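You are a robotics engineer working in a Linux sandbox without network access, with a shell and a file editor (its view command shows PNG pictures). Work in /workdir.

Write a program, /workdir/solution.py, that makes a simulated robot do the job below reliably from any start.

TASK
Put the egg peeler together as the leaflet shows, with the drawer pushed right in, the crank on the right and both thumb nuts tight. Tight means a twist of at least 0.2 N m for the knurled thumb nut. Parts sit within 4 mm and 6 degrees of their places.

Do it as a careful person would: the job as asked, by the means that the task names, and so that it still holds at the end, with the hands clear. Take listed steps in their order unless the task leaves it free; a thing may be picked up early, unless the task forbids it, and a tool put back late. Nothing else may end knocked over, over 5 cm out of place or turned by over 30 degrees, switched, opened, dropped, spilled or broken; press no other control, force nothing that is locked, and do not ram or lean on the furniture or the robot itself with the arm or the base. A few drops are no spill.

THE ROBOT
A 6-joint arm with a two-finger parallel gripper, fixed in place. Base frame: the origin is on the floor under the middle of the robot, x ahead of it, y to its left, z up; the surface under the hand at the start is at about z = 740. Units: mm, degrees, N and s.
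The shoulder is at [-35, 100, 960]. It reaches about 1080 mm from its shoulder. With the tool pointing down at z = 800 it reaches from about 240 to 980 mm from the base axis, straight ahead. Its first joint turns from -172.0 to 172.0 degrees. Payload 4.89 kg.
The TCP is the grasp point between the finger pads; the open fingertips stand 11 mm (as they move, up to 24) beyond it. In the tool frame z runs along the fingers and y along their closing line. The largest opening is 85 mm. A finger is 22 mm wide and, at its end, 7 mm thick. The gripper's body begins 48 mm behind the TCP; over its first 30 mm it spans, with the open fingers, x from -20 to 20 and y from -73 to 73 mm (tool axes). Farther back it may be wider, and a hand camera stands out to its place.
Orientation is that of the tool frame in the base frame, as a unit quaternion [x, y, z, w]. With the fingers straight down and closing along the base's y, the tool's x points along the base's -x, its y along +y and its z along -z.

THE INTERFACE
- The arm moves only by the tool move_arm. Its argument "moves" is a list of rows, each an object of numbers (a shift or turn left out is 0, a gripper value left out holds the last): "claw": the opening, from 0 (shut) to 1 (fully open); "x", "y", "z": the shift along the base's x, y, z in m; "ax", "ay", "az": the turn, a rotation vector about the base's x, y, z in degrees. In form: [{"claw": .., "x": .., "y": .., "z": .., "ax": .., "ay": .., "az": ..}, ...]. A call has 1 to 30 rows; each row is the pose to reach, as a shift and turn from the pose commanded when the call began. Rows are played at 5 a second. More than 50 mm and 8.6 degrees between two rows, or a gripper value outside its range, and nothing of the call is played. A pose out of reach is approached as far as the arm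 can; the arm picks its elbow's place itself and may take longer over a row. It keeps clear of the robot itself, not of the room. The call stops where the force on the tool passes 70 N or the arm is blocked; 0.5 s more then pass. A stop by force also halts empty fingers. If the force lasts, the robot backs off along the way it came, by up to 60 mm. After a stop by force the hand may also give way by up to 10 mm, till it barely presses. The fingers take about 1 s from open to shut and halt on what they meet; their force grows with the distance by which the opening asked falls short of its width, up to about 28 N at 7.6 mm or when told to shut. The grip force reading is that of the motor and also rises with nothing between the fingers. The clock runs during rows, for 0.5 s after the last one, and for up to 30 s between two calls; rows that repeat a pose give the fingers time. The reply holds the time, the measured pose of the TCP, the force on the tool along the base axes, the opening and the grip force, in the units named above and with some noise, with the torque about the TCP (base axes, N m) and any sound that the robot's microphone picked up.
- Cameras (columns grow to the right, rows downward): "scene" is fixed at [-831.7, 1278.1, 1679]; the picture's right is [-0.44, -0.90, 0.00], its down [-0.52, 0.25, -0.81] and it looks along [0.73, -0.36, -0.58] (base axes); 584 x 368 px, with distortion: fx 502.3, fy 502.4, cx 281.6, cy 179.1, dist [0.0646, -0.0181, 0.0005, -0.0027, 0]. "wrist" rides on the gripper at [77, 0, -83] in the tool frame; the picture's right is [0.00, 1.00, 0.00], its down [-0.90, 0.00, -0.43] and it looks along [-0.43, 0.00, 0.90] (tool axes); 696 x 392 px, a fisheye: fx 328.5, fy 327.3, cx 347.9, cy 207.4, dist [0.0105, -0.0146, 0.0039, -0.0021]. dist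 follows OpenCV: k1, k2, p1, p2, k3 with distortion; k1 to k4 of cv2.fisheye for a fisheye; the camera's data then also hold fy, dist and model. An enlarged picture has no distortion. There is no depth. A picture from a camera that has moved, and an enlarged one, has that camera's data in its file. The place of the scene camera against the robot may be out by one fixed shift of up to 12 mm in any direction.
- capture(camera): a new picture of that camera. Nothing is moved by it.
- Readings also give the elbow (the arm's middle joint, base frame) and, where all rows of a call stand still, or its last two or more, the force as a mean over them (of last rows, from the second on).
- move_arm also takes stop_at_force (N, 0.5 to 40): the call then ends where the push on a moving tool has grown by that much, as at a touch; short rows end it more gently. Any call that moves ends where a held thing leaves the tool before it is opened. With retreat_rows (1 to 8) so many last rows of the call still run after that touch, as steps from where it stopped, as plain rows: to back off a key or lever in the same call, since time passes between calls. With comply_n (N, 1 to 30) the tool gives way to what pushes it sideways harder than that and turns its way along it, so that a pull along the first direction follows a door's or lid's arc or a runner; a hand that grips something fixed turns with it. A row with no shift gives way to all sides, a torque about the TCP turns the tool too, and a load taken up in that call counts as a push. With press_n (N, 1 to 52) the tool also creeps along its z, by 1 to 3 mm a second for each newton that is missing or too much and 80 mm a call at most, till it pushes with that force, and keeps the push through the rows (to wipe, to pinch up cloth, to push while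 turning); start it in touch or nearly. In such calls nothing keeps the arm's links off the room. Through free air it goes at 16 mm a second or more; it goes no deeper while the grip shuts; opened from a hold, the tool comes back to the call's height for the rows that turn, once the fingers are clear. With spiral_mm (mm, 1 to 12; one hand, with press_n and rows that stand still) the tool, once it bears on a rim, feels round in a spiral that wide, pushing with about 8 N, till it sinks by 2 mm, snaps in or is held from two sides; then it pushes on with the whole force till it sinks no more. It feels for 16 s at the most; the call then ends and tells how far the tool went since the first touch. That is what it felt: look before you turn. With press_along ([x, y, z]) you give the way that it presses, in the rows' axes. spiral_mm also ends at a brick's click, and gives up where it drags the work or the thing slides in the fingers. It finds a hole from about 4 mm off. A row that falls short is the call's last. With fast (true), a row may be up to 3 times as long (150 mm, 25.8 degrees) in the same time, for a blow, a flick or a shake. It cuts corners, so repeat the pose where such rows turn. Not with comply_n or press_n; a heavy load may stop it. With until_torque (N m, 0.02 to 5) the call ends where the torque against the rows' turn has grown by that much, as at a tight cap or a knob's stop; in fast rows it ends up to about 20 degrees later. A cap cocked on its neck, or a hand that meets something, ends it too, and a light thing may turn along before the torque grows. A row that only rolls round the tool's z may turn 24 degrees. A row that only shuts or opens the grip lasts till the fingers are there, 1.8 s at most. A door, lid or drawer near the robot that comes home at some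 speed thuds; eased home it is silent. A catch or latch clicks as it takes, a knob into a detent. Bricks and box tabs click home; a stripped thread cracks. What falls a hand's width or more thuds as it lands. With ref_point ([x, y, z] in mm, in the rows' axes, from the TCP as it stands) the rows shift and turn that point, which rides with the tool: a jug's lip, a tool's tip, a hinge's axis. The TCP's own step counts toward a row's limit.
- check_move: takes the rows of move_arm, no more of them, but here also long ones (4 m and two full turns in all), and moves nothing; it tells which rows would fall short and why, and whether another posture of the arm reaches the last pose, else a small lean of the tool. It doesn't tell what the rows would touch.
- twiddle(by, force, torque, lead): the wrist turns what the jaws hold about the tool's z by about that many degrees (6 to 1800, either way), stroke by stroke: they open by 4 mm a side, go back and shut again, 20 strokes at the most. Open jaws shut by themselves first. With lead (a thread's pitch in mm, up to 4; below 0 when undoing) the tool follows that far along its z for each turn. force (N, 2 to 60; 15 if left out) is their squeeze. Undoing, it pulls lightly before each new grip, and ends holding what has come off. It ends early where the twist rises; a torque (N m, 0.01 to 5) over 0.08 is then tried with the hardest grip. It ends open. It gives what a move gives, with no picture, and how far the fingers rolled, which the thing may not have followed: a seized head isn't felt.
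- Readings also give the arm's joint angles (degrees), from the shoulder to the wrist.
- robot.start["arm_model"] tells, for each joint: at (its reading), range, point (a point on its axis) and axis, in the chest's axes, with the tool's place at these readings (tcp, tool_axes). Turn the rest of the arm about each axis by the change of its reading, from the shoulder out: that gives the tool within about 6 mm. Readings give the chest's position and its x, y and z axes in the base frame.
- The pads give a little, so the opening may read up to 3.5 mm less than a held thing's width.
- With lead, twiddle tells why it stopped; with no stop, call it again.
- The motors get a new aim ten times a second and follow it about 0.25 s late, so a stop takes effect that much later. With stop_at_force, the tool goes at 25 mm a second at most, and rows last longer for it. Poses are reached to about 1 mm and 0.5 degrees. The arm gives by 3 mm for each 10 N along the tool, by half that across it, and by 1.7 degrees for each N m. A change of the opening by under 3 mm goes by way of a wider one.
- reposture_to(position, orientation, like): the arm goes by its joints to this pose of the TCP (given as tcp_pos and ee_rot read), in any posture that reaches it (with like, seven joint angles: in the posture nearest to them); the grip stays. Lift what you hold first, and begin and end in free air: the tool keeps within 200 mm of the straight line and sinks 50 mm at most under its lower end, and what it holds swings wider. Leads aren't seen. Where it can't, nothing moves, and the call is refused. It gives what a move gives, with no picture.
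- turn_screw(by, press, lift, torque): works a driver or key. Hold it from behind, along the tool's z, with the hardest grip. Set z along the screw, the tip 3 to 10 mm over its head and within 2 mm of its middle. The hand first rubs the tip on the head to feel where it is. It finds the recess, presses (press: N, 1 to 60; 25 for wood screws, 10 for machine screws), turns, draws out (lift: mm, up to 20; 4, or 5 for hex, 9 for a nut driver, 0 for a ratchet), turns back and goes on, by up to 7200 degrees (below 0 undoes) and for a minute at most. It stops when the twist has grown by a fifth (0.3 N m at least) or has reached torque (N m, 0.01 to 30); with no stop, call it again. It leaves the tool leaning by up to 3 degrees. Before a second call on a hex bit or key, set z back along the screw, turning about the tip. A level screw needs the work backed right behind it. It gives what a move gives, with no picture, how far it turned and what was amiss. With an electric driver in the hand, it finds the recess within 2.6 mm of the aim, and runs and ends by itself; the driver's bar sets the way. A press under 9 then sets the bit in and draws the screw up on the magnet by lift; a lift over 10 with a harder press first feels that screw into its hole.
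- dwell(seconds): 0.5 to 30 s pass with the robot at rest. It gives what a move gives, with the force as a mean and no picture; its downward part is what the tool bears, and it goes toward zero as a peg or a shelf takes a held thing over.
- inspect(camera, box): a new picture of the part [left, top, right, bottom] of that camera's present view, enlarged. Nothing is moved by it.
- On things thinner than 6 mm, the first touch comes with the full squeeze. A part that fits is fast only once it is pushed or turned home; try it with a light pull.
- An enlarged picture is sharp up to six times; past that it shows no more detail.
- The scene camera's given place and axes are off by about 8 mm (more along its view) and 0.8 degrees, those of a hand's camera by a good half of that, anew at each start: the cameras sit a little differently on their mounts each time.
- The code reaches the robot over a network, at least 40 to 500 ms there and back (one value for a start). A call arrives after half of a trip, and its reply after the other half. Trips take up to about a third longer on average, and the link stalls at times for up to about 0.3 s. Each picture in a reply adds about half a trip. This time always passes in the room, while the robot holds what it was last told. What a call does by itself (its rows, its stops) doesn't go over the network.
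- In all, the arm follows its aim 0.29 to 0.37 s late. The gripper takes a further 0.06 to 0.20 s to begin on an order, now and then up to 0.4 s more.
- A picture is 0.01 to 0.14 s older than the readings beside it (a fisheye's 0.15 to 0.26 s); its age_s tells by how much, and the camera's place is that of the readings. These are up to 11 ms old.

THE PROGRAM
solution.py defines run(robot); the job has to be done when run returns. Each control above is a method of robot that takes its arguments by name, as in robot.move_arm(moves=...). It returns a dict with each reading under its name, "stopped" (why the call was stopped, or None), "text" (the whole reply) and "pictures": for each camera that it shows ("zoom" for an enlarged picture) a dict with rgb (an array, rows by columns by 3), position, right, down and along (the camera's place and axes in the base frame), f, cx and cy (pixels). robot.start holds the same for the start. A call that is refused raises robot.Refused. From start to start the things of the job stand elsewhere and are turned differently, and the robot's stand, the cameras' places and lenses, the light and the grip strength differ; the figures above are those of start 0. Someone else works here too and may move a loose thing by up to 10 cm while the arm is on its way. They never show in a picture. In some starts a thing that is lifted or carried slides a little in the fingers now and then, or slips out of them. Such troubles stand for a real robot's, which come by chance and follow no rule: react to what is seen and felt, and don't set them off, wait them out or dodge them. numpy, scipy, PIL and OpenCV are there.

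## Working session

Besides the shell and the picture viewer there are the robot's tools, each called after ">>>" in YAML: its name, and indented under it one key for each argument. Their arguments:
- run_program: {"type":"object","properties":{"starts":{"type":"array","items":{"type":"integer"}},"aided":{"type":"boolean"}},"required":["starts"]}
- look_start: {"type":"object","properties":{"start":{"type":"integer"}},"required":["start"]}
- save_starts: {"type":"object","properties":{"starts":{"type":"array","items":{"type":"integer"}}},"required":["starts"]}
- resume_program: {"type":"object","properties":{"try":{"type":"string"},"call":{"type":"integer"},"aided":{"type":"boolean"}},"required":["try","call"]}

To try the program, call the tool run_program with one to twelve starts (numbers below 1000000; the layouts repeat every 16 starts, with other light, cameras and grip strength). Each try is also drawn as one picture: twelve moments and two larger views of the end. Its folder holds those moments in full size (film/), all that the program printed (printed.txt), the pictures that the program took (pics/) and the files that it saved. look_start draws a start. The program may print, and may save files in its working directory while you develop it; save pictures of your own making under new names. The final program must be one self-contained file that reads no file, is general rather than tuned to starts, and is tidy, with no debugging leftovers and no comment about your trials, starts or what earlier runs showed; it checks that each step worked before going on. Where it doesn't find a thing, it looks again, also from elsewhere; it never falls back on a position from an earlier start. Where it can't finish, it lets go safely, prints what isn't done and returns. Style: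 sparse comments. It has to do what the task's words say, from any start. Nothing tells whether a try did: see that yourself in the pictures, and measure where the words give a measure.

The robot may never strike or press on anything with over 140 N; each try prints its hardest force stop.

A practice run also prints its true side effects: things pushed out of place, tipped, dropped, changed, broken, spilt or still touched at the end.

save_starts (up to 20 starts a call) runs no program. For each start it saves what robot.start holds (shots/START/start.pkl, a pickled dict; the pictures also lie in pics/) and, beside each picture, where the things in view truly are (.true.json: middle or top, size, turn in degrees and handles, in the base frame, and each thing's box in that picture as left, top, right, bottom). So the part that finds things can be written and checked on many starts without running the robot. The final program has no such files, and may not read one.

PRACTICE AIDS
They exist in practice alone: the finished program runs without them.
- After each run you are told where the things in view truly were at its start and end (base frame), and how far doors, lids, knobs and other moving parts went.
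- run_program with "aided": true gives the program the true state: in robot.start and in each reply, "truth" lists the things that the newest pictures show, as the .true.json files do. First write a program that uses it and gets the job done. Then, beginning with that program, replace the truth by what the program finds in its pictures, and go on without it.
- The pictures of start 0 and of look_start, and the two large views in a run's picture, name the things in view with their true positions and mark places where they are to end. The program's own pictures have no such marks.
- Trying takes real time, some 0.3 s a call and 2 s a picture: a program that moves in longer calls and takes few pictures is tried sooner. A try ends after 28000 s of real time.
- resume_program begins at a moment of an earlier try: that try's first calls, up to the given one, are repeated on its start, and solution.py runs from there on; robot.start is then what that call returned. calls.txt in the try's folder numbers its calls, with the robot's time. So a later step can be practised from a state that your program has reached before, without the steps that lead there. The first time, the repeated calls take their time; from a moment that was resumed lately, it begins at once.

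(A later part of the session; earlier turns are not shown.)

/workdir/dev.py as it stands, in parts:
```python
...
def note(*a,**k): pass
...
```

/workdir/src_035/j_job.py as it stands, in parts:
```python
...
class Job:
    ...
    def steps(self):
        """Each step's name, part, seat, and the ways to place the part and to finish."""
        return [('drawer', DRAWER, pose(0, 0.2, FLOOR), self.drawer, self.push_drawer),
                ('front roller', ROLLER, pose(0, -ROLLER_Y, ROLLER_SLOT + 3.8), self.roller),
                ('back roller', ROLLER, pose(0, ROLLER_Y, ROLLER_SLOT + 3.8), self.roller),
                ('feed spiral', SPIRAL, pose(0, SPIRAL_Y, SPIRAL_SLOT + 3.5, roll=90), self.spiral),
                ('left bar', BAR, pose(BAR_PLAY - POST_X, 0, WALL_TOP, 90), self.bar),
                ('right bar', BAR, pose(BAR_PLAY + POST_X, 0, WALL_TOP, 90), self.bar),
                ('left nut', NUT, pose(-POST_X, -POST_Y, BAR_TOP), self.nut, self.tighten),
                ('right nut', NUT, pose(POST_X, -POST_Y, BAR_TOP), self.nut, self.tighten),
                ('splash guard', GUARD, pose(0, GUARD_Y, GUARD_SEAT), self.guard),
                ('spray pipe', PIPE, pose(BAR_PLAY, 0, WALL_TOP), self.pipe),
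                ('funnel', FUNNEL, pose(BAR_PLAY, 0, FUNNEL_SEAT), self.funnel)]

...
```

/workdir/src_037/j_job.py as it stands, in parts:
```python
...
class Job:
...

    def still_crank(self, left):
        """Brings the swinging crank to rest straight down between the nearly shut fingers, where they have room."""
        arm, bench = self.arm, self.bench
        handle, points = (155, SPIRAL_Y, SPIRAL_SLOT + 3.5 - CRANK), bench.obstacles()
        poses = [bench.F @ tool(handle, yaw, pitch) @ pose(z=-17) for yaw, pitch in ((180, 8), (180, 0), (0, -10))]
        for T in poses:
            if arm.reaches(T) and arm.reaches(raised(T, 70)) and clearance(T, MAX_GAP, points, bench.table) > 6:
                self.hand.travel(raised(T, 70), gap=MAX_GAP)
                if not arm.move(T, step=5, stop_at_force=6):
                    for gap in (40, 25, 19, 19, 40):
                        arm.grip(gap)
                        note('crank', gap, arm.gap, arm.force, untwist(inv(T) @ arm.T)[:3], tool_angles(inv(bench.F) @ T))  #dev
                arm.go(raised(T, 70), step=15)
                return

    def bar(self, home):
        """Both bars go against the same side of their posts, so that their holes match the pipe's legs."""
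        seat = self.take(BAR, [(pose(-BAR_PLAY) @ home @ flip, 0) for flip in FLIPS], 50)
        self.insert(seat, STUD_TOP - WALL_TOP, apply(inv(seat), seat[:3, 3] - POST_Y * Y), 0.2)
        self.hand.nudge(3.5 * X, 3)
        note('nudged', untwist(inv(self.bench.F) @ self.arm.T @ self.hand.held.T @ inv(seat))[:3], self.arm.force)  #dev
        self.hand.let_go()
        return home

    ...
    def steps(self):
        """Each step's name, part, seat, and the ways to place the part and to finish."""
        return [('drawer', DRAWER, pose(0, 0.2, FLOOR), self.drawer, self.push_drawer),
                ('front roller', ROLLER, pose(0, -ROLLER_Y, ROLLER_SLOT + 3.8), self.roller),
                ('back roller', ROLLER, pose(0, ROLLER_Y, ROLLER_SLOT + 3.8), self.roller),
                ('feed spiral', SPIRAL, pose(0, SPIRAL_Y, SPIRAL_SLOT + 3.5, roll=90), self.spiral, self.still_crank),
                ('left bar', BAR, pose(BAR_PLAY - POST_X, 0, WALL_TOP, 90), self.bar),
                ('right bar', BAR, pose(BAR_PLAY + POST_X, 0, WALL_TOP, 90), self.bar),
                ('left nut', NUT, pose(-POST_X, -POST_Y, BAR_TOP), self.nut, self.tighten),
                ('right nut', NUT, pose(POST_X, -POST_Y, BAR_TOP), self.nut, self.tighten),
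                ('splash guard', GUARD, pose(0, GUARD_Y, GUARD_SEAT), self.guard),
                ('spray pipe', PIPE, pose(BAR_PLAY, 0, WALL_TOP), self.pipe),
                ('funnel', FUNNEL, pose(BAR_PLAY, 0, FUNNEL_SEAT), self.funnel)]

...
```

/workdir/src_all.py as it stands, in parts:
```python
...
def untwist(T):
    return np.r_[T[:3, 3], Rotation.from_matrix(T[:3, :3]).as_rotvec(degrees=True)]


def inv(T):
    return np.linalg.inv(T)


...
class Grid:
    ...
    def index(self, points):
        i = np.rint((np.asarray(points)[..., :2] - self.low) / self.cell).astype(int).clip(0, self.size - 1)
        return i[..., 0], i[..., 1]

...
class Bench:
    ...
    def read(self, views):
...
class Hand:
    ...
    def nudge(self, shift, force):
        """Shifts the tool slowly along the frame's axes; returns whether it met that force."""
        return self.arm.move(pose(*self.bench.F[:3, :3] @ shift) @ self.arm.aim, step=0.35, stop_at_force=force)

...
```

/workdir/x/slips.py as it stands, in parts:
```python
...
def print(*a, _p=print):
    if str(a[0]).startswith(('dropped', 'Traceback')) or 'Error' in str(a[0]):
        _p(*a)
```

```bash
cd /workdir; for d in runs/03[57]_start*; do echo $d; awk '/STEP spray pipe/{p=1} /STEP funnel/{p=0} p' $d/log.txt | grep "sunk\|circled\|confirm" | head -14; done | cut -c1-170 | head -150
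```

```text
runs/035_start125
 297  957.5 sunk False [ 0.48  0.22 19.57] [ 0.04 -0.16  0.07] [ 0.36 -0.83 -0.01] [-0.06  0.    0.02]
 298  960.7 sunk False [ 0.37  0.15 12.47] [-0.01 -0.26  0.07] [-0.12 -1.63  0.01] [-0.01  0.08 -0.02]
 299  963.8 sunk False [-0.05  0.34  5.37] [ 0.09 -0.31  0.07] [ 1.08 -1.75  0.15] [ 0.07 -0.    0.02]
 300  966.0 sunk False [-0.47  0.49  0.17] [0.04 0.1  0.07] [ 0.94 -1.71  4.03] [ 0.09 -0.01  0.03]
 306  975.7 confirm spray pipe <0.84 n545> [ 0.01 -0.16  0.43  0.25 -0.26  0.16] 0.59 #49
runs/035_start126
 367 1099.7 sunk False [ 0.33  0.32 19.52] [-0.05 -0.09 -0.08] [ 0.28 -0.22 -0.68] [ 0.02  0.06 -0.01]
 368 1101.1 sunk True [ 0.19  0.79 19.22] [ 0.04  0.12 -0.08] [-0.2 -0.1  1.6] [-0.04 -0.01 -0.02]
 369 1103.7 circled 1.30 False [ 0.06 -0.22 19.43]
 370 1105.1 sunk True [ 0.46  0.21 19.42] [-0.01  0.02 -0.08] [-0.11 -1.25  6.  ] [-0.03  0.   -0.02]
 371 1108.5 circled 2.00 False [ 1.02 -0.5  19.32]
 372 1109.8 sunk True [ 0.66 -0.39 19.32] [-0.01  0.02 -0.08] [ 0.37 -1.36  5.32] [ 0.02 -0.04  0.03]
 373 1113.7 circled 2.70 False [ 1.14 -0.32 19.32]
 374 1115.1 sunk True [ 0.96 -0.39 19.32] [-0.    0.02 -0.18] [ 0.07 -0.07  5.83] [-0.01 -0.01  0.04]
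 375 1117.9 circled 1.60 False [ 1.35 -1.15 19.32]
 376 1119.6 sunk False [ 1.26 -0.89 19.32] [-0.01  0.02 -0.08] [ 0.07 -0.48  4.87] [-0.14  0.05  0.03]
 377 1123.2 circled 2.30 False [ 1.92 -0.5  19.32]
 378 1124.5 sunk True [ 1.83 -0.35 19.32] [ 0.21 -0.07 -0.18] [ 1.02 -0.7   6.56] [-0.02 -0.01  0.  ]
 379 1128.8 circled 3.00 False [ 2.11 -0.17 19.22]
 380 1130.2 sunk True [ 2.21 -0.17 19.22] [ 0.32 -0.11 -0.18] [ 0.41 -0.1   5.36] [ 0.03 -0.08 -0.01]
runs/035_start127
 294  903.0 sunk False [ 0.19  0.3  20.27] [-0.26 -0.02  0.03] [-0.01  0.14  0.18] [-0.01  0.03 -0.04]
 295  905.8 sunk False [ 0.57  0.07 13.67] [-0.21 -0.12  0.03] [-1.11 -0.01  0.95] [ 0.   -0.05 -0.04]
 296  907.2 sunk True [ 0.21 -0.02 13.57] [-0.16  0.03  0.13] [-0.9  0.2  1. ] [-0.01 -0.08  0.  ]
 297  909.8 circled 1.30 False [ 0.07  0.37 13.57]
 298  911.5 sunk False [ 0.53 -0.19 10.67] [-0.21  0.14  0.13] [-1.17 -0.73  0.07] [-0.13  0.   -0.04]
 299  913.6 sunk True [ 0.5  -0.48 -0.23] [-0.31  0.09  0.03] [-1.71 -0.35  3.96] [ 0.05 -0.01 -0.04]
 305  921.8 confirm spray pipe <0.85 n537> [-0.16  0.64 -0.49  0.4   0.24  0.11] 0.59 #48
runs/035_start128
 324 1051.0 sunk False [-0.07  0.29 19.45] [-0.03 -0.02  0.01] [ 0.92 -0.5  -0.29] [0.   0.01 0.02]
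 325 1054.1 sunk False [-0.36  0.22 11.65] [-0.14  0.02 -0.14] [ 0.73 -0.32 -0.31] [0.02 0.05 0.03]
 326 1057.2 sunk False [ 0.04 -0.18  4.35] [-0.14  0.02  0.01] [ 0.78 -0.5  -0.21] [0.01 0.03 0.05]
 327 1059.3 sunk False [ 0.16 -0.03  0.05] [0.01 0.09 0.01] [ 0.69 -0.37  3.18] [-0.08  0.07  0.06]
 333 1069.6 confirm spray pipe <0.86 n532> [ 0.27 -0.28 -0.43 -0.09 -0.1  -0.14] 0.52 #49
runs/035_start130
 444 1729.6 sunk False [-0.04 -0.03 20.39] [ 0.    0.19 -0.05] [-0.26  0.37 -0.83] [-0.   -0.01  0.03]
 445 1732.5 sunk False [ 0.22  1.13 14.59] [-0.14  0.11 -0.19] [-0.99  0.19 -0.33] [0.06 0.04 0.08]
 446 1735.0 sunk False [0.96 1.37 8.39] [ 0.    0.19 -0.05] [-0.84  0.44 -0.58] [-0.    0.02  0.05]
 447 1737.3 sunk False [0.46 1.07 0.09] [ 0.    0.19 -0.05] [-0.47  0.67  2.77] [ 0.06 -0.01  0.04]
 453 1746.9 confirm spray pipe <0.88 n547> [-0.14  0.09  0.16  0.41 -0.18 -0.17] 0.40 #75
runs/035_start131
 299  944.5 sunk False [ 0.75 -0.22 19.98] [ 0.11 -0.16 -0.1 ] [ 0.58  0.09 -0.66] [ 0.04 -0.06  0.01]
 300  947.4 sunk False [-0.19 -0.22 13.47] [-0.08 -0.04 -0.1 ] [-0.22 -0.14  0.43] [-0.07  0.05 -0.01]
 301  950.1 sunk False [0.08 0.52 6.78] [ 0.13  0.1  -0.1 ] [-0.75  0.64 -0.22] [-0.11  0.01 -0.03]
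 302  952.3 sunk False [ 0.85  0.8  -0.02] [ 0.06 -0.26 -0.1 ] [-0.78  0.66  1.25] [ 0.07 -0.02 -0.04]
 308  961.1 confirm spray pipe <0.81 n545> [-0.12 -0.37 -0.13 -0.1  -0.05  0.09] 0.36 #50
runs/035_start132
 437 1286.4 sunk False [ 1.4   0.24 20.19] [ 0.09  0.03 -0.02] [-0.46  0.57  0.3 ] [ 0.01 -0.04 -0.01]
 438 1289.1 sunk False [-0.81  0.3  12.59] [ 0.21  0.35 -0.02] [-0.95  2.02  0.3 ] [-0.12 -0.03  0.04]
 439 1292.0 sunk False [-0.79 -0.07  5.59] [ 0.1   0.39 -0.02] [-1.3   2.02  0.87] [-0.16 -0.05  0.07]
 440 1294.0 sunk False [-0.03  0.55 -0.11] [ 0.05 -0.08 -0.02] [-2.81  2.42  4.29] [0.1  0.06 0.02]
 446 1303.0 confirm spray pipe <0.84 n552> [-0.71  1.09 -0.41  0.11  0.1  -0.04] 1.25 #72
runs/035_start133
 327 1062.6 sunk False [ 0.13 -0.22 20.17] [ 0.06 -0.05 -0.07] [-0.05  0.29 -0.57] [0.01 0.02 0.05]
 328 1065.1 sunk True [-0.95 -0.48 14.17] [ 0.02  0.1  -0.07] [ 0.37 -0.3   3.58] [-0.06  0.01  0.01]
 329 1067.8 circled 1.30 False [-1.29 -1.46 14.07]
 330 1069.3 sunk True [-1.19 -1.06 13.97] [ 0.12  0.04 -0.07] [-0.8 -0.8  1.5] [-0.03 -0.01  0.02]
 331 1072.9 circled 2.00 False [-1.09 -1.36 13.47]
 332 1074.4 sunk True [-1.17 -1.32 13.27] [ 0.06 -0.05 -0.  ] [-1.   0.4 -0.3] [ 0.08 -0.01  0.02]
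 333 1078.6 circled 2.70 False [-1.24 -1.39 12.57]
 334 1080.3 sunk True [-1.11 -1.04 12.37] [ 0.18 -0.28 -0.07] [-2.64  0.89  5.04] [ 0.07 -0.03  0.03]
 335 1083.2 circled 1.60 False [-1.46 -0.83 11.77]
 336 1084.8 sunk True [-1.56 -1.26 11.47] [ 0.31 -0.5   0.  ] [-0.4 -0.2  1.3] [ 0.04 -0.02  0.03]
 337 1088.5 circled 2.30 False [-1.68 -1.55 11.87]
 338 1090.1 sunk True [-1.62 -1.79 11.08] [ 0.18 -0.69  0.09] [-0.4  0.8  0.3] [ 0.06 -0.03 -0.01]
 339 1094.6 circled 3.00 False [-2.21 -1.24 10.87]
 340 1096.3 sunk True [-1.86 -1.16 10.28] [ 0.28 -0.75  0.09] [-1.    0.73  2.5 ] [ 0.15  0.02 -0.01]
runs/037_start134
 324 1011.3 sunk False [ 0.88  0.33 19.47] [ 0.03 -0.18 -0.02] [ 1.11 -0.36 -0.47] [-0.    0.04  0.07]
 325 1013.8 sunk True [-0.42  0.33 14.07] [ 0.03 -0.18 -0.02] [ 0.7 -1.2 -0.1] [-0.    0.01  0.06]
 326 1016.3 circled 1.30 False [ 0.08 -0.57 12.47]
 327 1018.5 sunk False [-1.21 -0.26  9.88] [ 0.15 -0.29 -0.02] [ 1.78 -1.27 -0.33] [ 0.02 -0.02  0.09]
 328 1020.9 sunk False [-0.53 -0.16 -0.43] [ 0.03 -0.06 -0.02] [ 1.4  -2.72  1.85] [-0.03  0.04  0.09]
 334 1029.5 confirm spray pipe <0.84 n539> [-0.02  0.13 -0.56  0.15 -0.15  0.07] 0.58 #53
runs/037_start135
 296  937.1 sunk False [-0.3   0.37 20.38] [0.3  0.   0.05] [ 0.53 -0.3   0.45] [-0.02  0.05 -0.05]
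 297  939.9 sunk False [ 0.22 -0.09 14.18] [ 0.15 -0.04 -0.05] [-0.93 -0.46  2.16] [0.1  0.09 0.02]
 298  942.5 circled 1.30 False [-0.21  0.44 12.48]
 299  944.7 sunk False [-0.27  0.65 10.18] [0.26 0.16 0.05] [-0.2  -0.24  0.62] [-0.06  0.02 -0.03]
 300  947.1 sunk False [-0.17  0.75 -0.22] [0.26 0.16 0.05] [ 0.15 -0.56  3.09] [ 0.03  0.03 -0.08]
 306  955.6 confirm spray pipe <0.84 n539> [-0.77  0.41 -1.19  0.2   0.04  0.03] 1.42 #50
runs/037_start136
 349 1030.5 sunk False [-0.59  0.29 19.98] [-0.24  0.16  0.08] [0.14 0.07 0.83] [ 0.02 -0.02  0.01]
 350 1033.5 sunk False [ 0.42  0.33 13.28] [-0.03  0.03 -0.03] [-0.98  0.15  0.19] [-0.01  0.13  0.01]
 351 1036.0 circled 1.30 False [ 0.82  0.65 11.48]
 352 1038.1 sunk False [0.6  0.04 8.28] [ 0.1   0.13 -0.03] [-0.56  0.61  0.74] [0.01 0.04 0.02]
 353 1040.2 sunk False [1.3  0.36 0.08] [ 0.21  0.12 -0.14] [-0.62  0.25  3.72] [-0.15  0.    0.  ]
 359 1048.7 confirm spray pipe <0.80 n544> [-0.03  0.01 -0.23  0.22 -0.26 -0.05] 0.37 #50
runs/037_start137
 281  882.7 sunk False [ 0.45 -0.27 19.67] [-0.11 -0.12 -0.12] [-0.19 -0.15 -0.01] [0.06 0.   0.09]
 282  885.6 sunk False [-0.02 -0.17 11.67] [-0.21 -0.07 -0.12] [-0.97  0.12 -0.04] [-0.03  0.01  0.04]
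 283  888.8 sunk False [-0.12 -0.44  4.17] [-0.27 -0.17 -0.12] [-0.81  0.22  0.24] [-0.03  0.04  0.06]
 284  890.7 sunk False [-0.09 -0.2  -0.03] [-0.25  0.09 -0.02] [-1.72  0.4   3.79] [-0.19  0.03  0.04]
 290  899.8 confirm spray pipe <0.81 n550> [-0.23  0.08  0.1   0.41  0.23  0.14] 0.32 #48
runs/037_start138
 364 1334.9 sunk False [-1.48  0.1  20.77] [ 0.16  0.03 -0.08] [0.49 0.59 0.06] [-0.01 -0.03 -0.03]
 365 1338.0 sunk False [-0.08  0.1  13.87] [ 0.16  0.03 -0.08] [0.58 1.08 0.18] [-0.02 -0.01 -0.03]
 366 1341.0 sunk False [0.23 0.36 6.57] [ 0.05  0.06 -0.08] [0.29 0.61 0.13] [-0.01  0.01 -0.06]
 367 1343.5 sunk False [-0.48  0.1  -0.03] [ 0.16  0.03 -0.08] [1.06 0.1  3.31] [ 0.06 -0.01 -0.05]
 373 1354.0 confirm spray pipe <0.87 n554> [-0.33 -0.65  0.19 -3.47 -0.11 -0.04] 2.32 #54
runs/037_start139
 296  965.8 sunk False [ 0.96  0.2  19.61] [-0.13 -0.05 -0.03] [ 0.44 -0.57 -0.36] [-0.02  0.01  0.  ]
 297  968.8 sunk False [ 0.04 -0.08 12.21] [-0.18 -0.16  0.12] [ 0.19 -0.59 -0.19] [-0.01  0.02 -0.06]
 298  971.9 sunk False [-0.14  0.2   4.91] [-0.13 -0.05 -0.03] [ 0.27 -0.57 -0.2 ] [-0.02 -0.01 -0.02]
 299  974.0 sunk False [ 0.56 -0.2   0.01] [-0.13 -0.05  0.12] [-0.62 -0.41  3.24] [ 0.09  0.08 -0.06]
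 305  983.5 confirm spray pipe <0.83 n544> [ 0.44  0.76 -0.64  0.14 -0.21  0.14] 0.95 #50
runs/037_start140
 290  932.6 sunk False [-2.26 -0.9  18.35] [-0.04  0.11 -0.07] [-0.37  1.42 -0.25] [-0.03 -0.02  0.  ]
 291  935.9 sunk False [-1.24  0.08 11.96] [ 0.01  0.22 -0.06] [0.53 1.74 0.11] [-0.04 -0.05  0.11]
 292  938.7 sunk False [-0.54 -0.22  5.36] [ 0.01  0.22 -0.06] [-0.04  1.3  -0.12] [-0.08  0.03  0.04]
 293  940.8 sunk False [-0.56 -0.   -0.15] [-0.04  0.11 -0.07] [-0.56  1.04  2.99] [-0.1  -0.    0.07]
 299  950.2 confirm spray pipe <0.84 n547> [ 0.16  0.11 -0.51  0.13 -0.19 -0.25] 0.51 #50
runs/037_start141
 277  867.2 sunk False [-0.87 -0.35 19.53] [0.04 0.2  0.07] [0.4  0.02 0.3 ] [ 0.02 -0.   -0.07]
 278  870.2 sunk False [-0.7   0.82 13.34] [-0.07  0.51  0.17] [-0.87 -0.33  1.56] [-0.11  0.1  -0.07]
 279  872.7 circled 1.30 False [-0.63 -0.49 12.54]
 280  874.0 sunk True [-0.27 -0.65 12.23] [0.04 0.2  0.07] [ 0.4 -0.3  1.5] [-0.19  0.   -0.03]
 281  877.3 circled 2.00 False [-0.34 -1.09 12.04]
 282  879.1 sunk False [-0.15 -0.85 11.53] [-0.07  0.25  0.22] [ 1.39 -1.54  4.62] [-0.2   0.07 -0.06]
 283  883.0 circled 2.70 False [ 0.12 -0.83 11.53]
 284  884.2 sunk True [ 0.01 -0.56 11.63] [0.14 0.15 0.07] [1.1 0.3 1.4] [-0.15 -0.03 -0.03]
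 285  886.9 circled 1.60 False [-0.02 -1.24 10.94]
 286  888.3 sunk True [ 0.26 -1.17 10.54] [-0.02  0.35  0.07] [ 0.3 -0.8  0.7] [-0.22  0.01 -0.07]
 287  891.8 circled 2.30 False [ 0.35 -0.8  10.24]
 288  893.2 sunk True [ 1.03 -1.75  8.13] [0.04 0.2  0.07] [ 2.4 -1.3  0.9] [-0.21 -0.09  0.  ]
 289  894.4 sunk True [ 1.1  -1.84  8.33] [0.09 0.05 0.07] [ 1.9 -0.5  0.9] [-0.11 -0.03 -0.03]
 290  896.4 circled 3.00 True [ 1.84 -0.2   9.43]
```

```bash
cd /workdir; sed -n 95,270p src/b_shapes.py
```

```text
def frame_shape():
    s = Shape('frame', step=5.0)
    profile, teeth, start = [(-HALF_DEPTH, 0), (-HALF_DEPTH, WALL_TOP)], [], -HALF_DEPTH
    for y, bottom in ((-ROLLER_Y, ROLLER_SLOT), (ROLLER_Y, ROLLER_SLOT), (SPIRAL_Y, SPIRAL_SLOT)):
        a, b = y - SLOT_HALF, y + SLOT_HALF
        profile += [(a - 2, WALL_TOP), (a, WALL_TOP - 3), (a, bottom), (b, bottom), (b, WALL_TOP - 3),
                    (b + 2, WALL_TOP)]
        teeth += [((start, a), WALL_TOP - 1), ((a - 1, b + 1), bottom)]
        start = b
    profile += [(HALF_DEPTH, WALL_TOP), (HALF_DEPTH, 0)]
    teeth.append(((start, HALF_DEPTH), WALL_TOP - 1))
    for side in (-1, 1):
        inner, outer, x = side * WALL_IN, side * WALL_OUT, side * POST_X
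        s.path([(inner, y, z or BACK_TOP) for y, z in profile], step=3)
        s.path([(outer, y, z) for y, z in profile], step=3)
        for y, z in profile[1:-1]:
            if z != WALL_TOP - 3:
                s.line((inner, y, z), (outer, y, z), step=3)
        for span, top in teeth:
            s.solid((inner, outer), span, (0, top))
        for rib in (-1, 1):
            s.block((inner, side * 91), (GUARD_Y + rib * 2.6, GUARD_Y + rib * 5.4), (GUARD_SEAT - 3.4, WALL_TOP))
        s.rod((x, -POST_Y, WALL_TOP), (x, -POST_Y, STUD_TOP - 1), 2.9, 2)
        s.ring(np.array([x, -POST_Y, STUD_TOP]), 2.1)
        s.rod((x, POST_Y, WALL_TOP), (x, POST_Y, PIN_TOP - 4), 3.0, 2)
    for y, z in ((-HALF_DEPTH, OPENING_TOP), (-HALF_DEPTH, FRONT_TOP), (-PANEL_IN, FRONT_TOP),
                 (PANEL_IN, BACK_TOP), (HALF_DEPTH, BACK_TOP)):
        s.line((-WALL_IN, y, z), (WALL_IN, y, z))
    span = (-WALL_IN, WALL_IN)
    s.solid(span, (-HALF_DEPTH, -PANEL_IN), (OPENING_TOP, FRONT_TOP))
    s.solid(span, (PANEL_IN, HALF_DEPTH), (0, BACK_TOP))
    s.solid(span, (-HALF_DEPTH, HALF_DEPTH), (0, FLOOR))
    return s


def drawer_shape():
    s, rim = Shape('shell drawer', step=5.0), 33.6
    for inset in (0.0, 2.5):
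        for a, b in itertools.product((-1, 1), repeat=2):
            start = bearing((a, b)) - 45
            s.ring(np.array([92 * a, 53 * b, rim]), 8 - inset, span=(start, start + 90), step=3)
        for a in (-1, 1):
            s.line((-92, a * (61 - inset), rim), (92, a * (61 - inset), rim))
            s.line((a * (100 - inset), -53, rim), (a * (100 - inset), 53, rim))
    for a in (-1, 1):
        s.solid((-96, 96), (a * 58.5, a * 61), (0, rim))
        s.solid((a * 97.5, a * 100), (-57, 57), (0, rim))
    for z in (16, 26):
        for a, b in (((-18, -62), (-18, -80)), ((18, -62), (18, -80)), ((-17, -81), (17, -81))):
            s.line((*a, z), (*b, z), 2, 1.5)
    s.solid((-19.6, 19.6), (-82.6, -60), (14.4, 27.6))
    s.solid((-97, 97), (-58, 58), (0, 2.5))
    return s


def roller_shape():
    s = Shape('rubber roller')
    for side in (-1, 1):
        s.rod((side * 98, 0, 0), (side * 118, 0, 0), 4.0, 2.5)
    s.by_hue = True
    s.rod((-98, 0, 0), (98, 0, 0), 15.0, 3)
    for side in (-1, 1):
        s.ring(side * 98 * X, 15.0, (Y, Z))
    return s


def spiral_shape():
    """The shaft lies along x with the crank at +x; the crank's arm points along -y."""
    s = Shape('feed spiral')
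    s.rod((-118.5, 0, 0), (124.5, 0, 0), 3.5, 3)
    s.ring(-118.5 * X, 3.5, (Y, Z))
    x, rate, radius = np.arange(-91, 92, 1.5), 2 * np.pi / 37.2, 13.4
    t = x * rate + 1.62
    s.curve(np.c_[x, radius * np.cos(t), radius * np.sin(t)],
            np.c_[np.ones_like(x), -radius * rate * np.sin(t), radius * rate * np.cos(t)], 1.65)
    s.block((124.5, 128), (-51.5, 6.5), (-6.5, 6.5), 3)
    s.rod((138, -CRANK, 0), (164, -CRANK, 0), 8.7, 1.5)
    return s


def bar_shape():
    s = Shape('bearing bar', step=3.0)
    s.block((-65, 65), (-9, 9), (0, 16))
    for x, z in itertools.product((-POST_Y, 0, POST_Y), (0, 16)):
        s.ring(np.array([x, 0, z]), 3.6 if x else 4.4, step=1)
    return s


def nut_shape():
    s = Shape('thumb nut')
    s.rod((0, 0, 4), (0, 0, 14.5), 12.3, 1)
    s.rod((0, 0, 0), (0, 0, 4.5), 6.5, 1.5)
    s.ring(14.7 * Z, 12.3)
    s.ring(4.2 * Z, 12.2, step=3)
    s.ring(0 * Z, 6.5)
    for z in (0, 14.7):
        s.ring(z * Z, 3.5, step=1)
    return s


def guard_shape():
    s = Shape('splash guard')
    s.block((-100, 100), (-1.8, 1.8), (0, 75), 4)
    for x in (-100, 100):
        s.line((x, -1, 75), (x, 1, 75), step=0.25)
    return s


def pipe_shape():
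    s = Shape('spray pipe')
    for side in (-1, 1):
        s.rod((side * POST_X, 0, 0), (side * POST_X, 0, 56), 3.85, 2.5)
        s.rod((side * 11, 0, 68.3), (side * 100, 0, 68.3), 3.85)
        s.ring(np.array([side * 99.7, 0, 56]), 12.3, (side * X, Z), (0, 90), 3.85)
    s.rod((0, 0, 63), (0, 0, HUB_TOP), 9.6, 2)
    s.ring(HUB_TOP * Z, 9.6)
    s.ring(HUB_TOP * Z, 6.6, step=1)
    return s


def funnel_shape():
    s = Shape('water funnel')
    s.rod((0, 0, 33), (0, 0, 66), 26.3, 2)
    s.rod((0, 0, 0), (0, 0, 18), 5, 2)
    s.ring(66 * Z, 26.9, step=2.5)
    s.ring(66 * Z, 24.8, step=5)
    s.ring(33 * Z, 26.3, step=2.5)
    s.ring(0.5 * Z, 5)
    s.rods.append((27 * Z, 34 * Z, 17.0))
    return s


def hand_shape(gap):
    s, tip = Shape('hand'), tip_length(gap)
    for side in (-1, 1):
        y = side * gap / 2
        s.solid((-12, 12), (y - side, y + side * 8), (tip - 40, tip + 1))
        s.solid((-9, 9), (y, y + side * 15), (tip - 50, tip - 5))
        s.solid((-16, 16), (y - side * 2, y + side * 30), (tip - 60, tip - 36))
        s.solid((-21, 21), (side * min(gap / 2, 14), side * 75), (-90, tip - 55))
        s.solid((-21, 21), (0, side * 75), (-90, -46))
    return s


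FRAME, DRAWER, ROLLER, SPIRAL = frame_shape(), drawer_shape(), roller_shape(), spiral_shape()
BAR, NUT, GUARD, PIPE, FUNNEL = bar_shape(), nut_shape(), guard_shape(), pipe_shape(), funnel_shape()



def middle(shape):
    return (shape.points.min(0) + shape.points.max(0)) / 2 * (X if shape is SPIRAL else 1)


def rolled_over(shape, T, roll):
    return T @ pose(*middle(shape), roll=roll) @ pose(*-middle(shape))


def tipped(shape, pitch, roll=0):
    """A part that touches the table, tipped over by these angles."""
    T = pose(pitch=pitch, roll=roll) @ pose(*-middle(shape))
    return raised(T, -apply(T, shape.points[shape.radii == 0])[:, 2].min())


def levelled(shape, T):
    """The shape at T in level axes through its middle, with the pose of these axes."""
    axes = pose(*apply(T, middle(shape)), heading(T))
    return Turned(shape, inv(axes) @ T), axes


def deviation(shape, T, P):
    """How far the shape at T is from P, with 1.5 degrees as 1 mm; turns about its own axis do not count."""
    axes = {ROLLER: [0], SPIRAL: [0], NUT: [2], FUNNEL: [2]}.get(shape, [0, 1, 2])
    turn = np.degrees(norm((T - P)[:3, axes].T).max())
    return max(norm(apply(T, middle(shape)) - apply(P, middle(shape))), turn / 1.5)
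```

```bash
cd /workdir; ls runs/037_start141 | head -20; sed -n '150,156p;172,178p' runs/037_start141/calls.txt | cut -c1-260; cat x/devlog.py
```

```text
calls.txt
film
film.png
log.pkl
log.txt
pics
printed.txt
solution.py
150 304.5 s move_arm
151 307.0 s move_arm
152 309.1 s move_arm
153 310.9 s move_arm
154 312.4 s move_arm
155 314.1 s move_arm
156 315.4 s move_arm
172 347.1 s move_arm
173 349.6 s move_arm
174 351.7 s move_arm
175 352.7 s move_arm
176 354.8 s move_arm
177 356.5 s move_arm
178 357.8 s move_arm


# ---- development log
import pickle, time, traceback
np.set_printoptions(precision=2, suppress=True, linewidth=200)
_log, _state = [], dict(calls=0, t=0, truth={})
_file = open('log.txt', 'w')


def _fmt(a):
    if isinstance(a, Fit):
        return f'<{a.support:.2f} n{a.count}>'
    if isinstance(a, float):
        return f'{a:.2f}'
    return str(a).replace('\n', ' | ')


def note(*a, view=None, draw=(), others=()):
    tag = ''
    if view is not None:
        k = len(_log)
        tag = f' #{k}'
        def plain(items):
            return [(s.part.shape.name, T @ s.local) if isinstance(s, Held) else (s.name, T) for s, T in items]
        _log.append(dict(name=a[0], jpg=cv2.imencode('.jpg', view.rgb, [1, 96])[1], draw=plain(draw), others=plain(others),
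                         view={n: v for n, v in vars(view).items() if n not in ('rgb', 'tones')}, truth=dict(_state['truth'])))
    _file.write(f"{_state['calls']:4d} {_state['t']:6.1f} " + ' '.join(map(_fmt, a)) + tag + '\n')
    _file.flush()


class _Spy:
    def __init__(s, robot):
        s.robot, s.Refused, s.start = robot, robot.Refused, robot.start

    def __getattr__(s, n):
        def f(**k):
            r = getattr(s.robot, n)(**k)
            _state['calls'] += 1
            _state['t'] = r.get('t', _state['t'])
            if 'truth' in r and n in ('capture', 'inspect'):
                _state['truth'] = {(t['name'], i): t for i, t in enumerate(r['truth'])}
            for key in r:
                if 'sound' in key or 'heard' in key:
                    note('SOUND', r[key])
            if r.get('stopped') and 'as much as was asked' not in r['stopped']:
                note('STOPPED', r['stopped'])
            return r
        return f


_run = run


def run(robot):
    try:
        _run(_Spy(robot))
    except Exception:
        note('CRASH', traceback.format_exc())
        print(traceback.format_exc()[-300:])
    pickle.dump(_log, open('log.pkl', 'wb'))
```

```bash
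cd /workdir; cat > t38.py <<'E'
import glob, re
for f in sorted(glob.glob('runs/0[23]*_start*/log.txt')):
    L = open(f).read().splitlines()
    out = []
    for i, l in enumerate(L):
        if ' nudged ' in l:
            dt = float(l.split()[1]) - float(L[i-1].split()[1])
            s = re.findall(r'\[([^\]]*)\]', L[i-1])
            c = next((m for m in L[i:i+4] if 'confirm bearing' in m), None)
            y = re.findall(r'\[([^\]]*)\]', c)[0].split()[1] if c else '?'
            out.append(f"dt {dt:.1f} fz {s[2].split()[2]:>5} y {y:>5}")
    p = [l for l in L[next((i for i,l in enumerate(L) if 'STEP spray' in l), len(L)):next((i for i,l in enumerate(L) if 'STEP funnel' in l), len(L))] if 'circled' in l]
    if out: print(f[5:17], ' | '.join(out), ' circles', len(p))
E
python t38.py
```

```text
020_start104 dt 1.3 fz   2.7 y  0.45 | dt 1.8 fz  3.61 y  0.25  circles 0
020_start105 dt 2.6 fz  -0.2 y  0.73 | dt 2.2 fz   7.3 y  0.43  circles 2
020_start106 dt 1.6 fz  2.51 y  0.05 | dt 1.1 fz  3.54 y  0.67  circles 0
020_start107 dt 0.9 fz  2.61 y  0.47 | dt 1.8 fz  2.61 y -0.04  circles 0
020_start108 dt 1.8 fz  1.45 y  0.51 | dt 2.3 fz  3.57 y  0.13  circles 0
020_start109 dt 2.5 fz  2.53 y  0.19  circles 0
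026_start110 dt 1.3 fz   3.2 y  0.31 | dt 3.0 fz  2.55 y  0.15  circles 0
026_start111 dt 1.9 fz  4.51 y -0.24 | dt 2.4 fz  2.75 y -0.26  circles 1
026_start112 dt 2.2 fz  0.55 y  0.28 | dt 1.6 fz  5.39 y  0.34  circles 3
026_start114 dt 2.1 fz   3.3 y -0.27 | dt 2.4 fz  4.47 y   0.1  circles 0
026_start115 dt 1.2 fz   0.6 y   0.7 | dt 0.8 fz  3.48 y  0.25  circles 0
026_start116 dt 2.4 fz  3.57 y -0.02 | dt 1.4 fz  5.35 y -0.14  circles 0
026_start121 dt 1.2 fz  2.13 y  0.79 | dt 1.4 fz  2.79 y  0.83  circles 0
030_start117 dt 2.2 fz  3.67 y  0.16 | dt 1.7 fz  1.65 y  -0.1  circles 0
030_start118 dt 1.8 fz  2.74 y   0.2 | dt 2.4 fz  4.84 y  0.24  circles 0
030_start119 dt 1.1 fz  1.92 y  0.32 | dt 2.2 fz  2.15 y  0.04  circles 0
030_start120 dt 2.1 fz  2.82 y  0.32 | dt 1.8 fz  4.79 y  0.63  circles 0
030_start122 dt 1.6 fz  3.57 y  0.12 | dt 2.1 fz  1.29 y  0.25  circles 0
030_start123 dt 2.2 fz  2.32 y  0.21 | dt 1.8 fz  3.83 y   0.2  circles 0
030_start124 dt 1.6 fz  3.28 y  0.49 | dt 2.4 fz  3.69 y  0.04  circles 0
030_start129 dt 2.2 fz  1.05 y -0.17 | dt 2.6 fz  1.01 y -0.52  circles 1
031_start103 dt 1.9 fz  3.91 y -0.04 | dt 2.6 fz  2.81 y -0.01  circles 0
031_start119 dt 1.6 fz  2.06 y   0.3 | dt 1.0 fz  3.47 y  1.16  circles 0
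031_start32/ dt 1.8 fz  3.05 y  0.03 | dt 1.7 fz  4.73 y  0.01  circles 0
031_start33/ dt 1.2 fz   2.3 y  0.33 | dt 1.7 fz  4.78 y -0.07  circles 0
031_start34/ dt 1.1 fz  4.53 y  0.86  circles 0
031_start36/ dt 1.1 fz  4.19 y  0.41 | dt 1.9 fz  2.68 y -0.21  circles 0
031_start37/ dt 1.1 fz  3.35 y  0.76 | dt 1.6 fz  3.81 y  0.36  circles 0
031_start40/ dt 1.5 fz  1.54 y -0.13 | dt 1.9 fz  1.35 y -0.17  circles 0
032_start33/ dt 2.7 fz   1.3 y -0.03 | dt 1.1 fz   1.4 y -0.43 | dt 1.4 fz   0.6 y   0.6 | dt 3.0 fz   0.8 y  0.11 | dt 2.2 fz   1.1 y -0.33 | dt 1.8 fz   3.5 y  0.51  circles 0
032_start35/ dt 2.0 fz    4. y  0.08 | dt 1.4 fz  2.59 y  0.68  circles 0
032_start36/ dt 1.2 fz  1.83 y  0.18 | dt 2.1 fz   2.4 y -0.06  circles 0
032_start40/ dt 0.9 fz  3.22 y  0.58 | dt 2.1 fz  3.51 y  0.08  circles 0
032_start42/ dt 1.3 fz  3.56 y   0.6 | dt 1.6 fz  2.26 y  0.37  circles 0
032_start46/ dt 0.9 fz   3.1 y  1.45 | dt 1.7 fz    1. y  0.38  circles 5
032_start47/ dt 2.2 fz  4.33 y  0.05 | dt 1.5 fz  2.16 y  0.19  circles 0
032_start54/ dt 0.8 fz  2.29 y  1.02 | dt 1.7 fz  2.57 y  0.19  circles 0
035_start125 dt 2.1 fz  4.83 y -0.09 | dt 2.0 fz  3.28 y -0.04  circles 0
035_start126 dt 1.8 fz  3.44 y  0.25 | dt 1.7 fz  4.09 y  0.08  circles 8
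035_start127 dt 1.4 fz  4.17 y -0.16 | dt 1.4 fz  2.58 y  0.13  circles 1
035_start128 dt 1.4 fz  2.18 y  0.09 | dt 2.1 fz  1.52 y -0.12  circles 0
035_start130 dt 2.5 fz  4.39 y -0.17 | dt 1.8 fz   4.4 y  0.21  circles 0
035_start131 dt 1.5 fz  1.73 y  0.47 | dt 1.3 fz  3.26 y  0.71  circles 0
035_start132 dt 0.9 fz  3.14 y  0.94 | dt 1.4 fz  3.52 y  0.61  circles 0
035_start133 dt 2.0 fz  5.43 y -0.11 | dt 2.2 fz  2.78 y -0.09  circles 6
037_start134 dt 2.0 fz   4.1 y  0.24 | dt 2.2 fz  2.96 y  0.22  circles 1
037_start135 dt 1.6 fz  2.47 y  0.57 | dt 1.1 fz  3.64 y  0.68  circles 1
037_start136 dt 2.2 fz  1.98 y  -0.1 | dt 2.0 fz  2.96 y  0.25  circles 1
037_start137 dt 1.4 fz  2.09 y  0.73 | dt 1.7 fz  3.31 y  0.33  circles 0
037_start138 dt 2.0 fz  3.23 y  0.68 | dt 1.8 fz  2.29 y  0.06  circles 0
037_start139 dt 1.9 fz  1.74 y  0.32 | dt 1.9 fz  4.54 y  0.13  circles 0
037_start140 dt 2.0 fz  3.25 y  0.47 | dt 0.9 fz  1.94 y   0.5  circles 0
037_start141 dt 1.8 fz   1.8 y  0.35 | dt 1.0 fz  4.11 y  1.62  circles 21
```

```bash
cd /workdir; cat mks.sh; cat ed.py; python - <<'E'
from ed import *
import re
s = open('src/j_job.py').read()
a = s.index('    def still_crank'); b = s.index('    def bar(self')
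s = s[:a] + s[b:]
s = s.replace(", self.spiral, self.still_crank),", ", self.spiral),")
s = s.replace("""        self.hand.nudge(3.5 * X, 3)
        note('nudged', untwist(inv(self.bench.F) @ self.arm.T @ self.hand.held.T @ inv(seat))[:3], self.arm.force)  #dev
""", """        for reach in (3.5, 2):
            self.hand.nudge(reach * X, 3)
            note('nudged', (inv(self.bench.F) @ self.arm.T @ self.hand.held.T - seat)[:3, 3], self.arm.force @ self.bench.F[:3, :3])  #dev
""")
open('src/j_job.py', 'w').write(s)
E
grep -n "CRANK" src/*.py
```

```text
cd /workdir; (cat src/[a-z]_*.py x/devlog.py; echo "DROPCFG = $1"; echo "ATTEMPTS = ${2:-4}"; cat x/slips.py) > solution.py; python -m py_compile solution.py
def sub(f,*pairs):
    f='/workdir/src/'+f
    s=open(f).read()
    for a,b in zip(pairs[::2],pairs[1::2]):
        assert s.count(a)==1,(f,a,s.count(a))
        s=s.replace(a,b)
    open(f,'w').write(s)
def between(f,a,b,new):
    f='/workdir/src/'+f
    s=open(f).read()
    assert s.count(a)==1,(f,a,s.count(a))
    i=s.index(a); j=len(s) if b is None else s.index(b,i+1)
    open(f,'w').write(s[:i]+new+s[j:])
src/b_shapes.py:94:GUARD_Y, GUARD_SEAT, CRANK, HUB_TOP = -40.0, 96.4, 45.0, 89.0
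src/b_shapes.py:173:    s.rod((138, -CRANK, 0), (164, -CRANK, 0), 8.7, 1.5)
src/d_find.py:96:    Kind(SPIRAL, 1, (15.5,), 15, DARK, spots_along((144, 151, 158), -CRANK, 0), 360, rolls=(8, 172)),
src/d_find.py:277:        handles = np.array([apply(T, spots_along(range(135, 168, 8), -CRANK, 0)) for T in settings])
```

```bash
cd /workdir; cat x/slips.py; sh mks.sh "{'bearing bar':0}" 3
```

```text
# ---- development harness: lets parts go in mid-carry
_DROP = DROPCFG
class _Slipper(_Spy):
    job, rng, done, armed = None, None, set(), None

    def move_arm(s, **k):
        job = s.job
        held = job and job.hand.held
        plain = _Spy.__getattr__(s, 'move_arm')
        if not held:
            s.armed = None
            return plain(**k)
        if s.armed is None:
            s.armed = -1
            if s.step not in s.done and s.rng.random() < _DROP.get(held.shape.name, 0) and held.shape is s.shape:
                s.armed = int(s.rng.integers(12, 24))
                s.done.add(s.step)
        rows = k['moves']
        if s.armed < 0:
            return plain(**k)
        if s.armed >= len(rows) and 'stop_at_force' in k:
            s.armed = max(0, s.armed - len(rows))
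            return plain(**k)
        n = min(s.armed, len(rows) - 1)
        s.armed = -1
        rows = [dict(r) for r in (rows + [rows[-1]] * 3)[:n + 2]]
        rows += [dict(rows[-1]) for _ in range(2)]
        for r in rows[n:]:
            r['claw'] = min(1.0, (held.grip.width + 7) / 85)
        plain(moves=rows[:30])
        r = dict(plain(moves=[dict(claw=0.0)] * 4))
        note('DROPPED', held.shape.name, n, np.array(r['tcp_pos']))
        r['stopped'] = 'the held thing left the tool'
        return r


def run(robot):
    spy = _Slipper(robot)
    try:
        job = Job(spy)
        spy.job, spy.rng = job, np.random.default_rng(int(robot.start['pictures']['scene']['rgb'].sum()))
        failed = []
        for step in job.steps():
            spy.step, spy.shape = step[:2]
            pickle.dump(_log, open('log.pkl', 'wb'))
            if step[1].name not in _DROP:
                continue
            if step[0] == 'funnel' and 'spray pipe' in failed or step[0] == 'spray pipe' and any('bar' in f for f in failed) or 'nut' in step[0] and step[0].replace('nut', 'bar') in failed:
                continue
            if not job.persist(*step):
                failed.append(step[0])
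                note('FAILED', step[0])
                job.withdraw()
                job.bench.missing.remove(step[1])
                job.bench.astray = []
        job.withdraw()
        print('dropped', sorted(spy.done), 'failed', failed)
    except Exception:
        note('CRASH', traceback.format_exc())
        print(traceback.format_exc()[-300:])
    pickle.dump(_log, open('log.pkl', 'wb'))


def print(*a, _p=print):
    if str(a[0]).startswith(('dropped', 'Traceback')) or 'Error' in str(a[0]):
        _p(*a)
```

>>> run_program:
  starts: [141,132,140,135]
  aided: true

```text
start 141: the program ran to its end; ended at 153 s after 78 calls; force stops 0; side effects: none; picture: runs/038_start141/film.png
truly, at the start (base frame, mm): egg peeler frame middle [273.0, 675.0, 817.0], turned -36.0 degrees; shell drawer middle [161.0, 514.0, 757.0], turned -45.0 degrees; rubber roller middle [78.0, 877.0, 761.0], turned 44.0 degrees; rubber roller middle [123.0, 831.0, 761.0], turned 44.0 degrees; feed spiral with crank middle [-4.0, 930.0, 752.0], turned 40.0 degrees; bearing bar middle [276.0, 383.0, 748.0], turned -95.0 degrees; bearing bar middle [366.0, 309.0, 748.0], turned -26.0 degrees; copper spray pipe middle [495.0, 321.0, 790.0], turned 48.0 degrees; water funnel middle [370.0, 495.0, 773.0], turned 97.0 degrees; splash guard middle [563.0, 260.0, 783.0], turned 48.0 degrees; knurled thumb nut middle [482.0, 623.0, 747.0], turned 165.0 degrees; knurled thumb nut middle [528.0, 596.0, 747.0], turned 128.0 degrees; drying stand middle [528.0, 291.0, 752.0], turned -42.0 degrees; funnel block middle [481.0, 481.0, 750.0], turned -45.0 degrees
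truly, at the end (base frame, mm): egg peeler frame middle [273.0, 675.0, 817.0], turned -36.0 degrees; shell drawer middle [161.0, 514.0, 757.0], turned -45.0 degrees; rubber roller middle [78.0, 877.0, 761.0], turned 44.0 degrees; rubber roller middle [123.0, 831.0, 761.0], turned 44.0 degrees; feed spiral with crank middle [-4.0, 930.0, 752.0], turned 40.0 degrees; bearing bar middle [364.0, 609.0, 873.0], turned -36.0 degrees; bearing bar middle [183.0, 741.0, 873.0], turned -36.0 degrees; copper spray pipe middle [495.0, 321.0, 790.0], turned 48.0 degrees; water funnel middle [370.0, 495.0, 773.0], turned 97.0 degrees; splash guard middle [563.0, 260.0, 783.0], turned 48.0 degrees; knurled thumb nut middle [482.0, 623.0, 747.0], turned 165.0 degrees; knurled thumb nut middle [528.0, 596.0, 747.0], turned 128.0 degrees; funnel block middle [481.0, 481.0, 750.0], turned -45.0 degrees
dropped [] failed []

start 132: the program ran to its end; ended at 156 s after 78 calls; force stops 0; side effects: none; picture: runs/038_start132/film.png
truly, at the start (base frame, mm): egg peeler frame middle [748.0, 383.0, 817.0], turned 48.0 degrees; shell drawer middle [527.0, 450.0, 757.0], turned -90.0 degrees; rubber roller middle [575.0, 742.0, 761.0], turned -9.0 degrees; rubber roller middle [565.0, 678.0, 761.0], turned -9.0 degrees; feed spiral with crank middle [579.0, 857.0, 752.0], turned 0.0 degrees; bearing bar middle [426.0, 409.0, 748.0], turned -4.0 degrees; bearing bar middle [499.0, 169.0, 748.0], turned -76.0 degrees; copper spray pipe middle [704.0, 85.0, 790.0], turned 7.0 degrees; water funnel middle [777.0, 191.0, 778.0], turned -103.0 degrees; splash guard middle [715.0, -6.0, 783.0], turned 7.0 degrees; knurled thumb nut middle [605.0, 214.0, 747.0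], turned -18.0 degrees; knurled thumb nut middle [657.0, 174.0, 747.0], turned 84.0 degrees; drying stand middle [710.0, 40.0, 752.0], turned -83.0 degrees; funnel block middle [777.0, 191.0, 750.0], turned -103.0 degrees
truly, at the end (base frame, mm): egg peeler frame middle [748.0, 383.0, 817.0], turned 48.0 degrees; shell drawer middle [527.0, 450.0, 757.0], turned -90.0 degrees; rubber roller middle [575.0, 742.0, 761.0], turned -9.0 degrees; rubber roller middle [565.0, 678.0, 761.0], turned -9.0 degrees; feed spiral with crank middle [579.0, 857.0, 752.0], turned 0.0 degrees; bearing bar middle [824.0, 467.0, 873.0], turned -132.0 degrees; bearing bar middle [672.0, 301.0, 873.0], turned -132.0 degrees; copper spray pipe middle [704.0, 85.0, 790.0], turned 7.0 degrees; water funnel middle [777.0, 191.0, 778.0], turned -103.0 degrees; splash guard middle [715.0, -6.0, 783.0], turned 7.0 degrees; knurled thumb nut middle [605.0, 214.0, 747.0], turned -18.0 degrees; knurled thumb nut middle [657.0, 174.0, 747.0], turned 84.0 degrees; leaflet middle [882.0, 767.0, 873.0], turned -91.0 degrees; funnel block middle [777.0, 191.0, 750.0], turned -103.0 degrees
dropped [] failed []

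start 140: the program ran to its end; ended at 170 s after 78 calls; force stops 0; side effects: none; picture: runs/038_start140/film.png
truly, at the start (base frame, mm): egg peeler frame middle [281.0, 754.0, 817.0], turned -44.0 degrees; shell drawer middle [227.0, 522.0, 757.0], turned -51.0 degrees; rubber roller middle [61.0, 860.0, 761.0], turned 46.0 degrees; rubber roller middle [107.0, 815.0, 761.0], turned 46.0 degrees; feed spiral with crank middle [-17.0, 965.0, 752.0], turned 69.0 degrees; bearing bar middle [297.0, 399.0, 748.0], turned 134.0 degrees; bearing bar middle [348.0, 389.0, 748.0], turned 140.0 degrees; copper spray pipe middle [455.0, 422.0, 790.0], turned 47.0 degrees; water funnel middle [516.0, 660.0, 773.0], turned 160.0 degrees; splash guard middle [523.0, 359.0, 783.0], turned 47.0 degrees; knurled thumb nut middle [346.0, 587.0, 747.0], turned -96.0 degrees; knurled thumb nut middle [446.0, 490.0, 747.0], turned 108.0 degrees; drying stand middle [488.0, 391.0, 752.0], turned -43.0 degrees
truly, at the end (base frame, mm): egg peeler frame middle [281.0, 754.0, 817.0], turned -44.0 degrees; shell drawer middle [227.0, 522.0, 757.0], turned -51.0 degrees; rubber roller middle [61.0, 860.0, 761.0], turned 46.0 degrees; rubber roller middle [107.0, 815.0, 761.0], turned 46.0 degrees; feed spiral with crank middle [-17.0, 965.0, 752.0], turned 69.0 degrees; bearing bar middle [202.0, 832.0, 873.0], turned 136.0 degrees; bearing bar middle [362.0, 675.0, 873.0], turned 136.0 degrees; copper spray pipe middle [455.0, 422.0, 790.0], turned 47.0 degrees; water funnel middle [516.0, 660.0, 773.0], turned 160.0 degrees; splash guard middle [523.0, 359.0, 783.0], turned 47.0 degrees; knurled thumb nut middle [346.0, 587.0, 747.0], turned -96.0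 degrees; knurled thumb nut middle [446.0, 490.0, 747.0], turned 108.0 degrees; funnel block middle [481.0, 551.0, 750.0], turned -45.0 degrees; drying stand middle [488.0, 391.0, 752.0], turned -43.0 degrees
dropped [] failed []

start 135: the program ran to its end; ended at 160 s after 78 calls; force stops 0; side effects: none; picture: runs/038_start135/film.png
truly, at the start (base frame, mm): egg peeler frame middle [301.0, 719.0, 817.0], turned -47.0 degrees; shell drawer middle [144.0, 581.0, 757.0], turned 24.0 degrees; rubber roller middle [6.0, 787.0, 761.0], turned 56.0 degrees; rubber roller middle [59.0, 751.0, 761.0], turned 56.0 degrees; feed spiral with crank middle [-98.0, 948.0, 752.0], turned 46.0 degrees; bearing bar middle [220.0, 440.0, 748.0], turned -64.0 degrees; bearing bar middle [296.0, 402.0, 748.0], turned -21.0 degrees; copper spray pipe middle [414.0, 371.0, 790.0], turned 52.0 degrees; water funnel middle [431.0, 580.0, 778.0], turned -37.0 degrees; splash guard middle [487.0, 314.0, 783.0], turned 52.0 degrees; knurled thumb nut middle [373.0, 515.0, 747.0], turned -108.0 degrees; knurled thumb nut middle [481.0, 650.0, 747.0], turned -12.0 degrees; drying stand middle [450.0, 343.0, 752.0], turned -38.0 degrees
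truly, at the end (base frame, mm): egg peeler frame middle [301.0, 719.0, 817.0], turned -47.0 degrees; shell drawer middle [144.0, 581.0, 757.0], turned 24.0 degrees; rubber roller middle [6.0, 787.0, 761.0], turned 56.0 degrees; rubber roller middle [59.0, 751.0, 761.0], turned 56.0 degrees; feed spiral with crank middle [-98.0, 948.0, 752.0], turned 46.0 degrees; bearing bar middle [378.0, 637.0, 873.0], turned -47.0 degrees; bearing bar middle [224.0, 800.0, 873.0], turned -47.0 degrees; copper spray pipe middle [414.0, 371.0, 790.0], turned 52.0 degrees; water funnel middle [431.0, 580.0, 778.0], turned -37.0 degrees; splash guard middle [487.0, 314.0, 783.0], turned 52.0 degrees; knurled thumb nut middle [373.0, 515.0, 747.0], turned -108.0 degrees; knurled thumb nut middle [481.0, 650.0, 747.0], turned -12.0 degrees; funnel block middle [431.0, 580.0, 750.0], turned -37.0 degrees; drying stand middle [450.0, 343.0, 752.0], turned -38.0 degrees
dropped [] failed []
```

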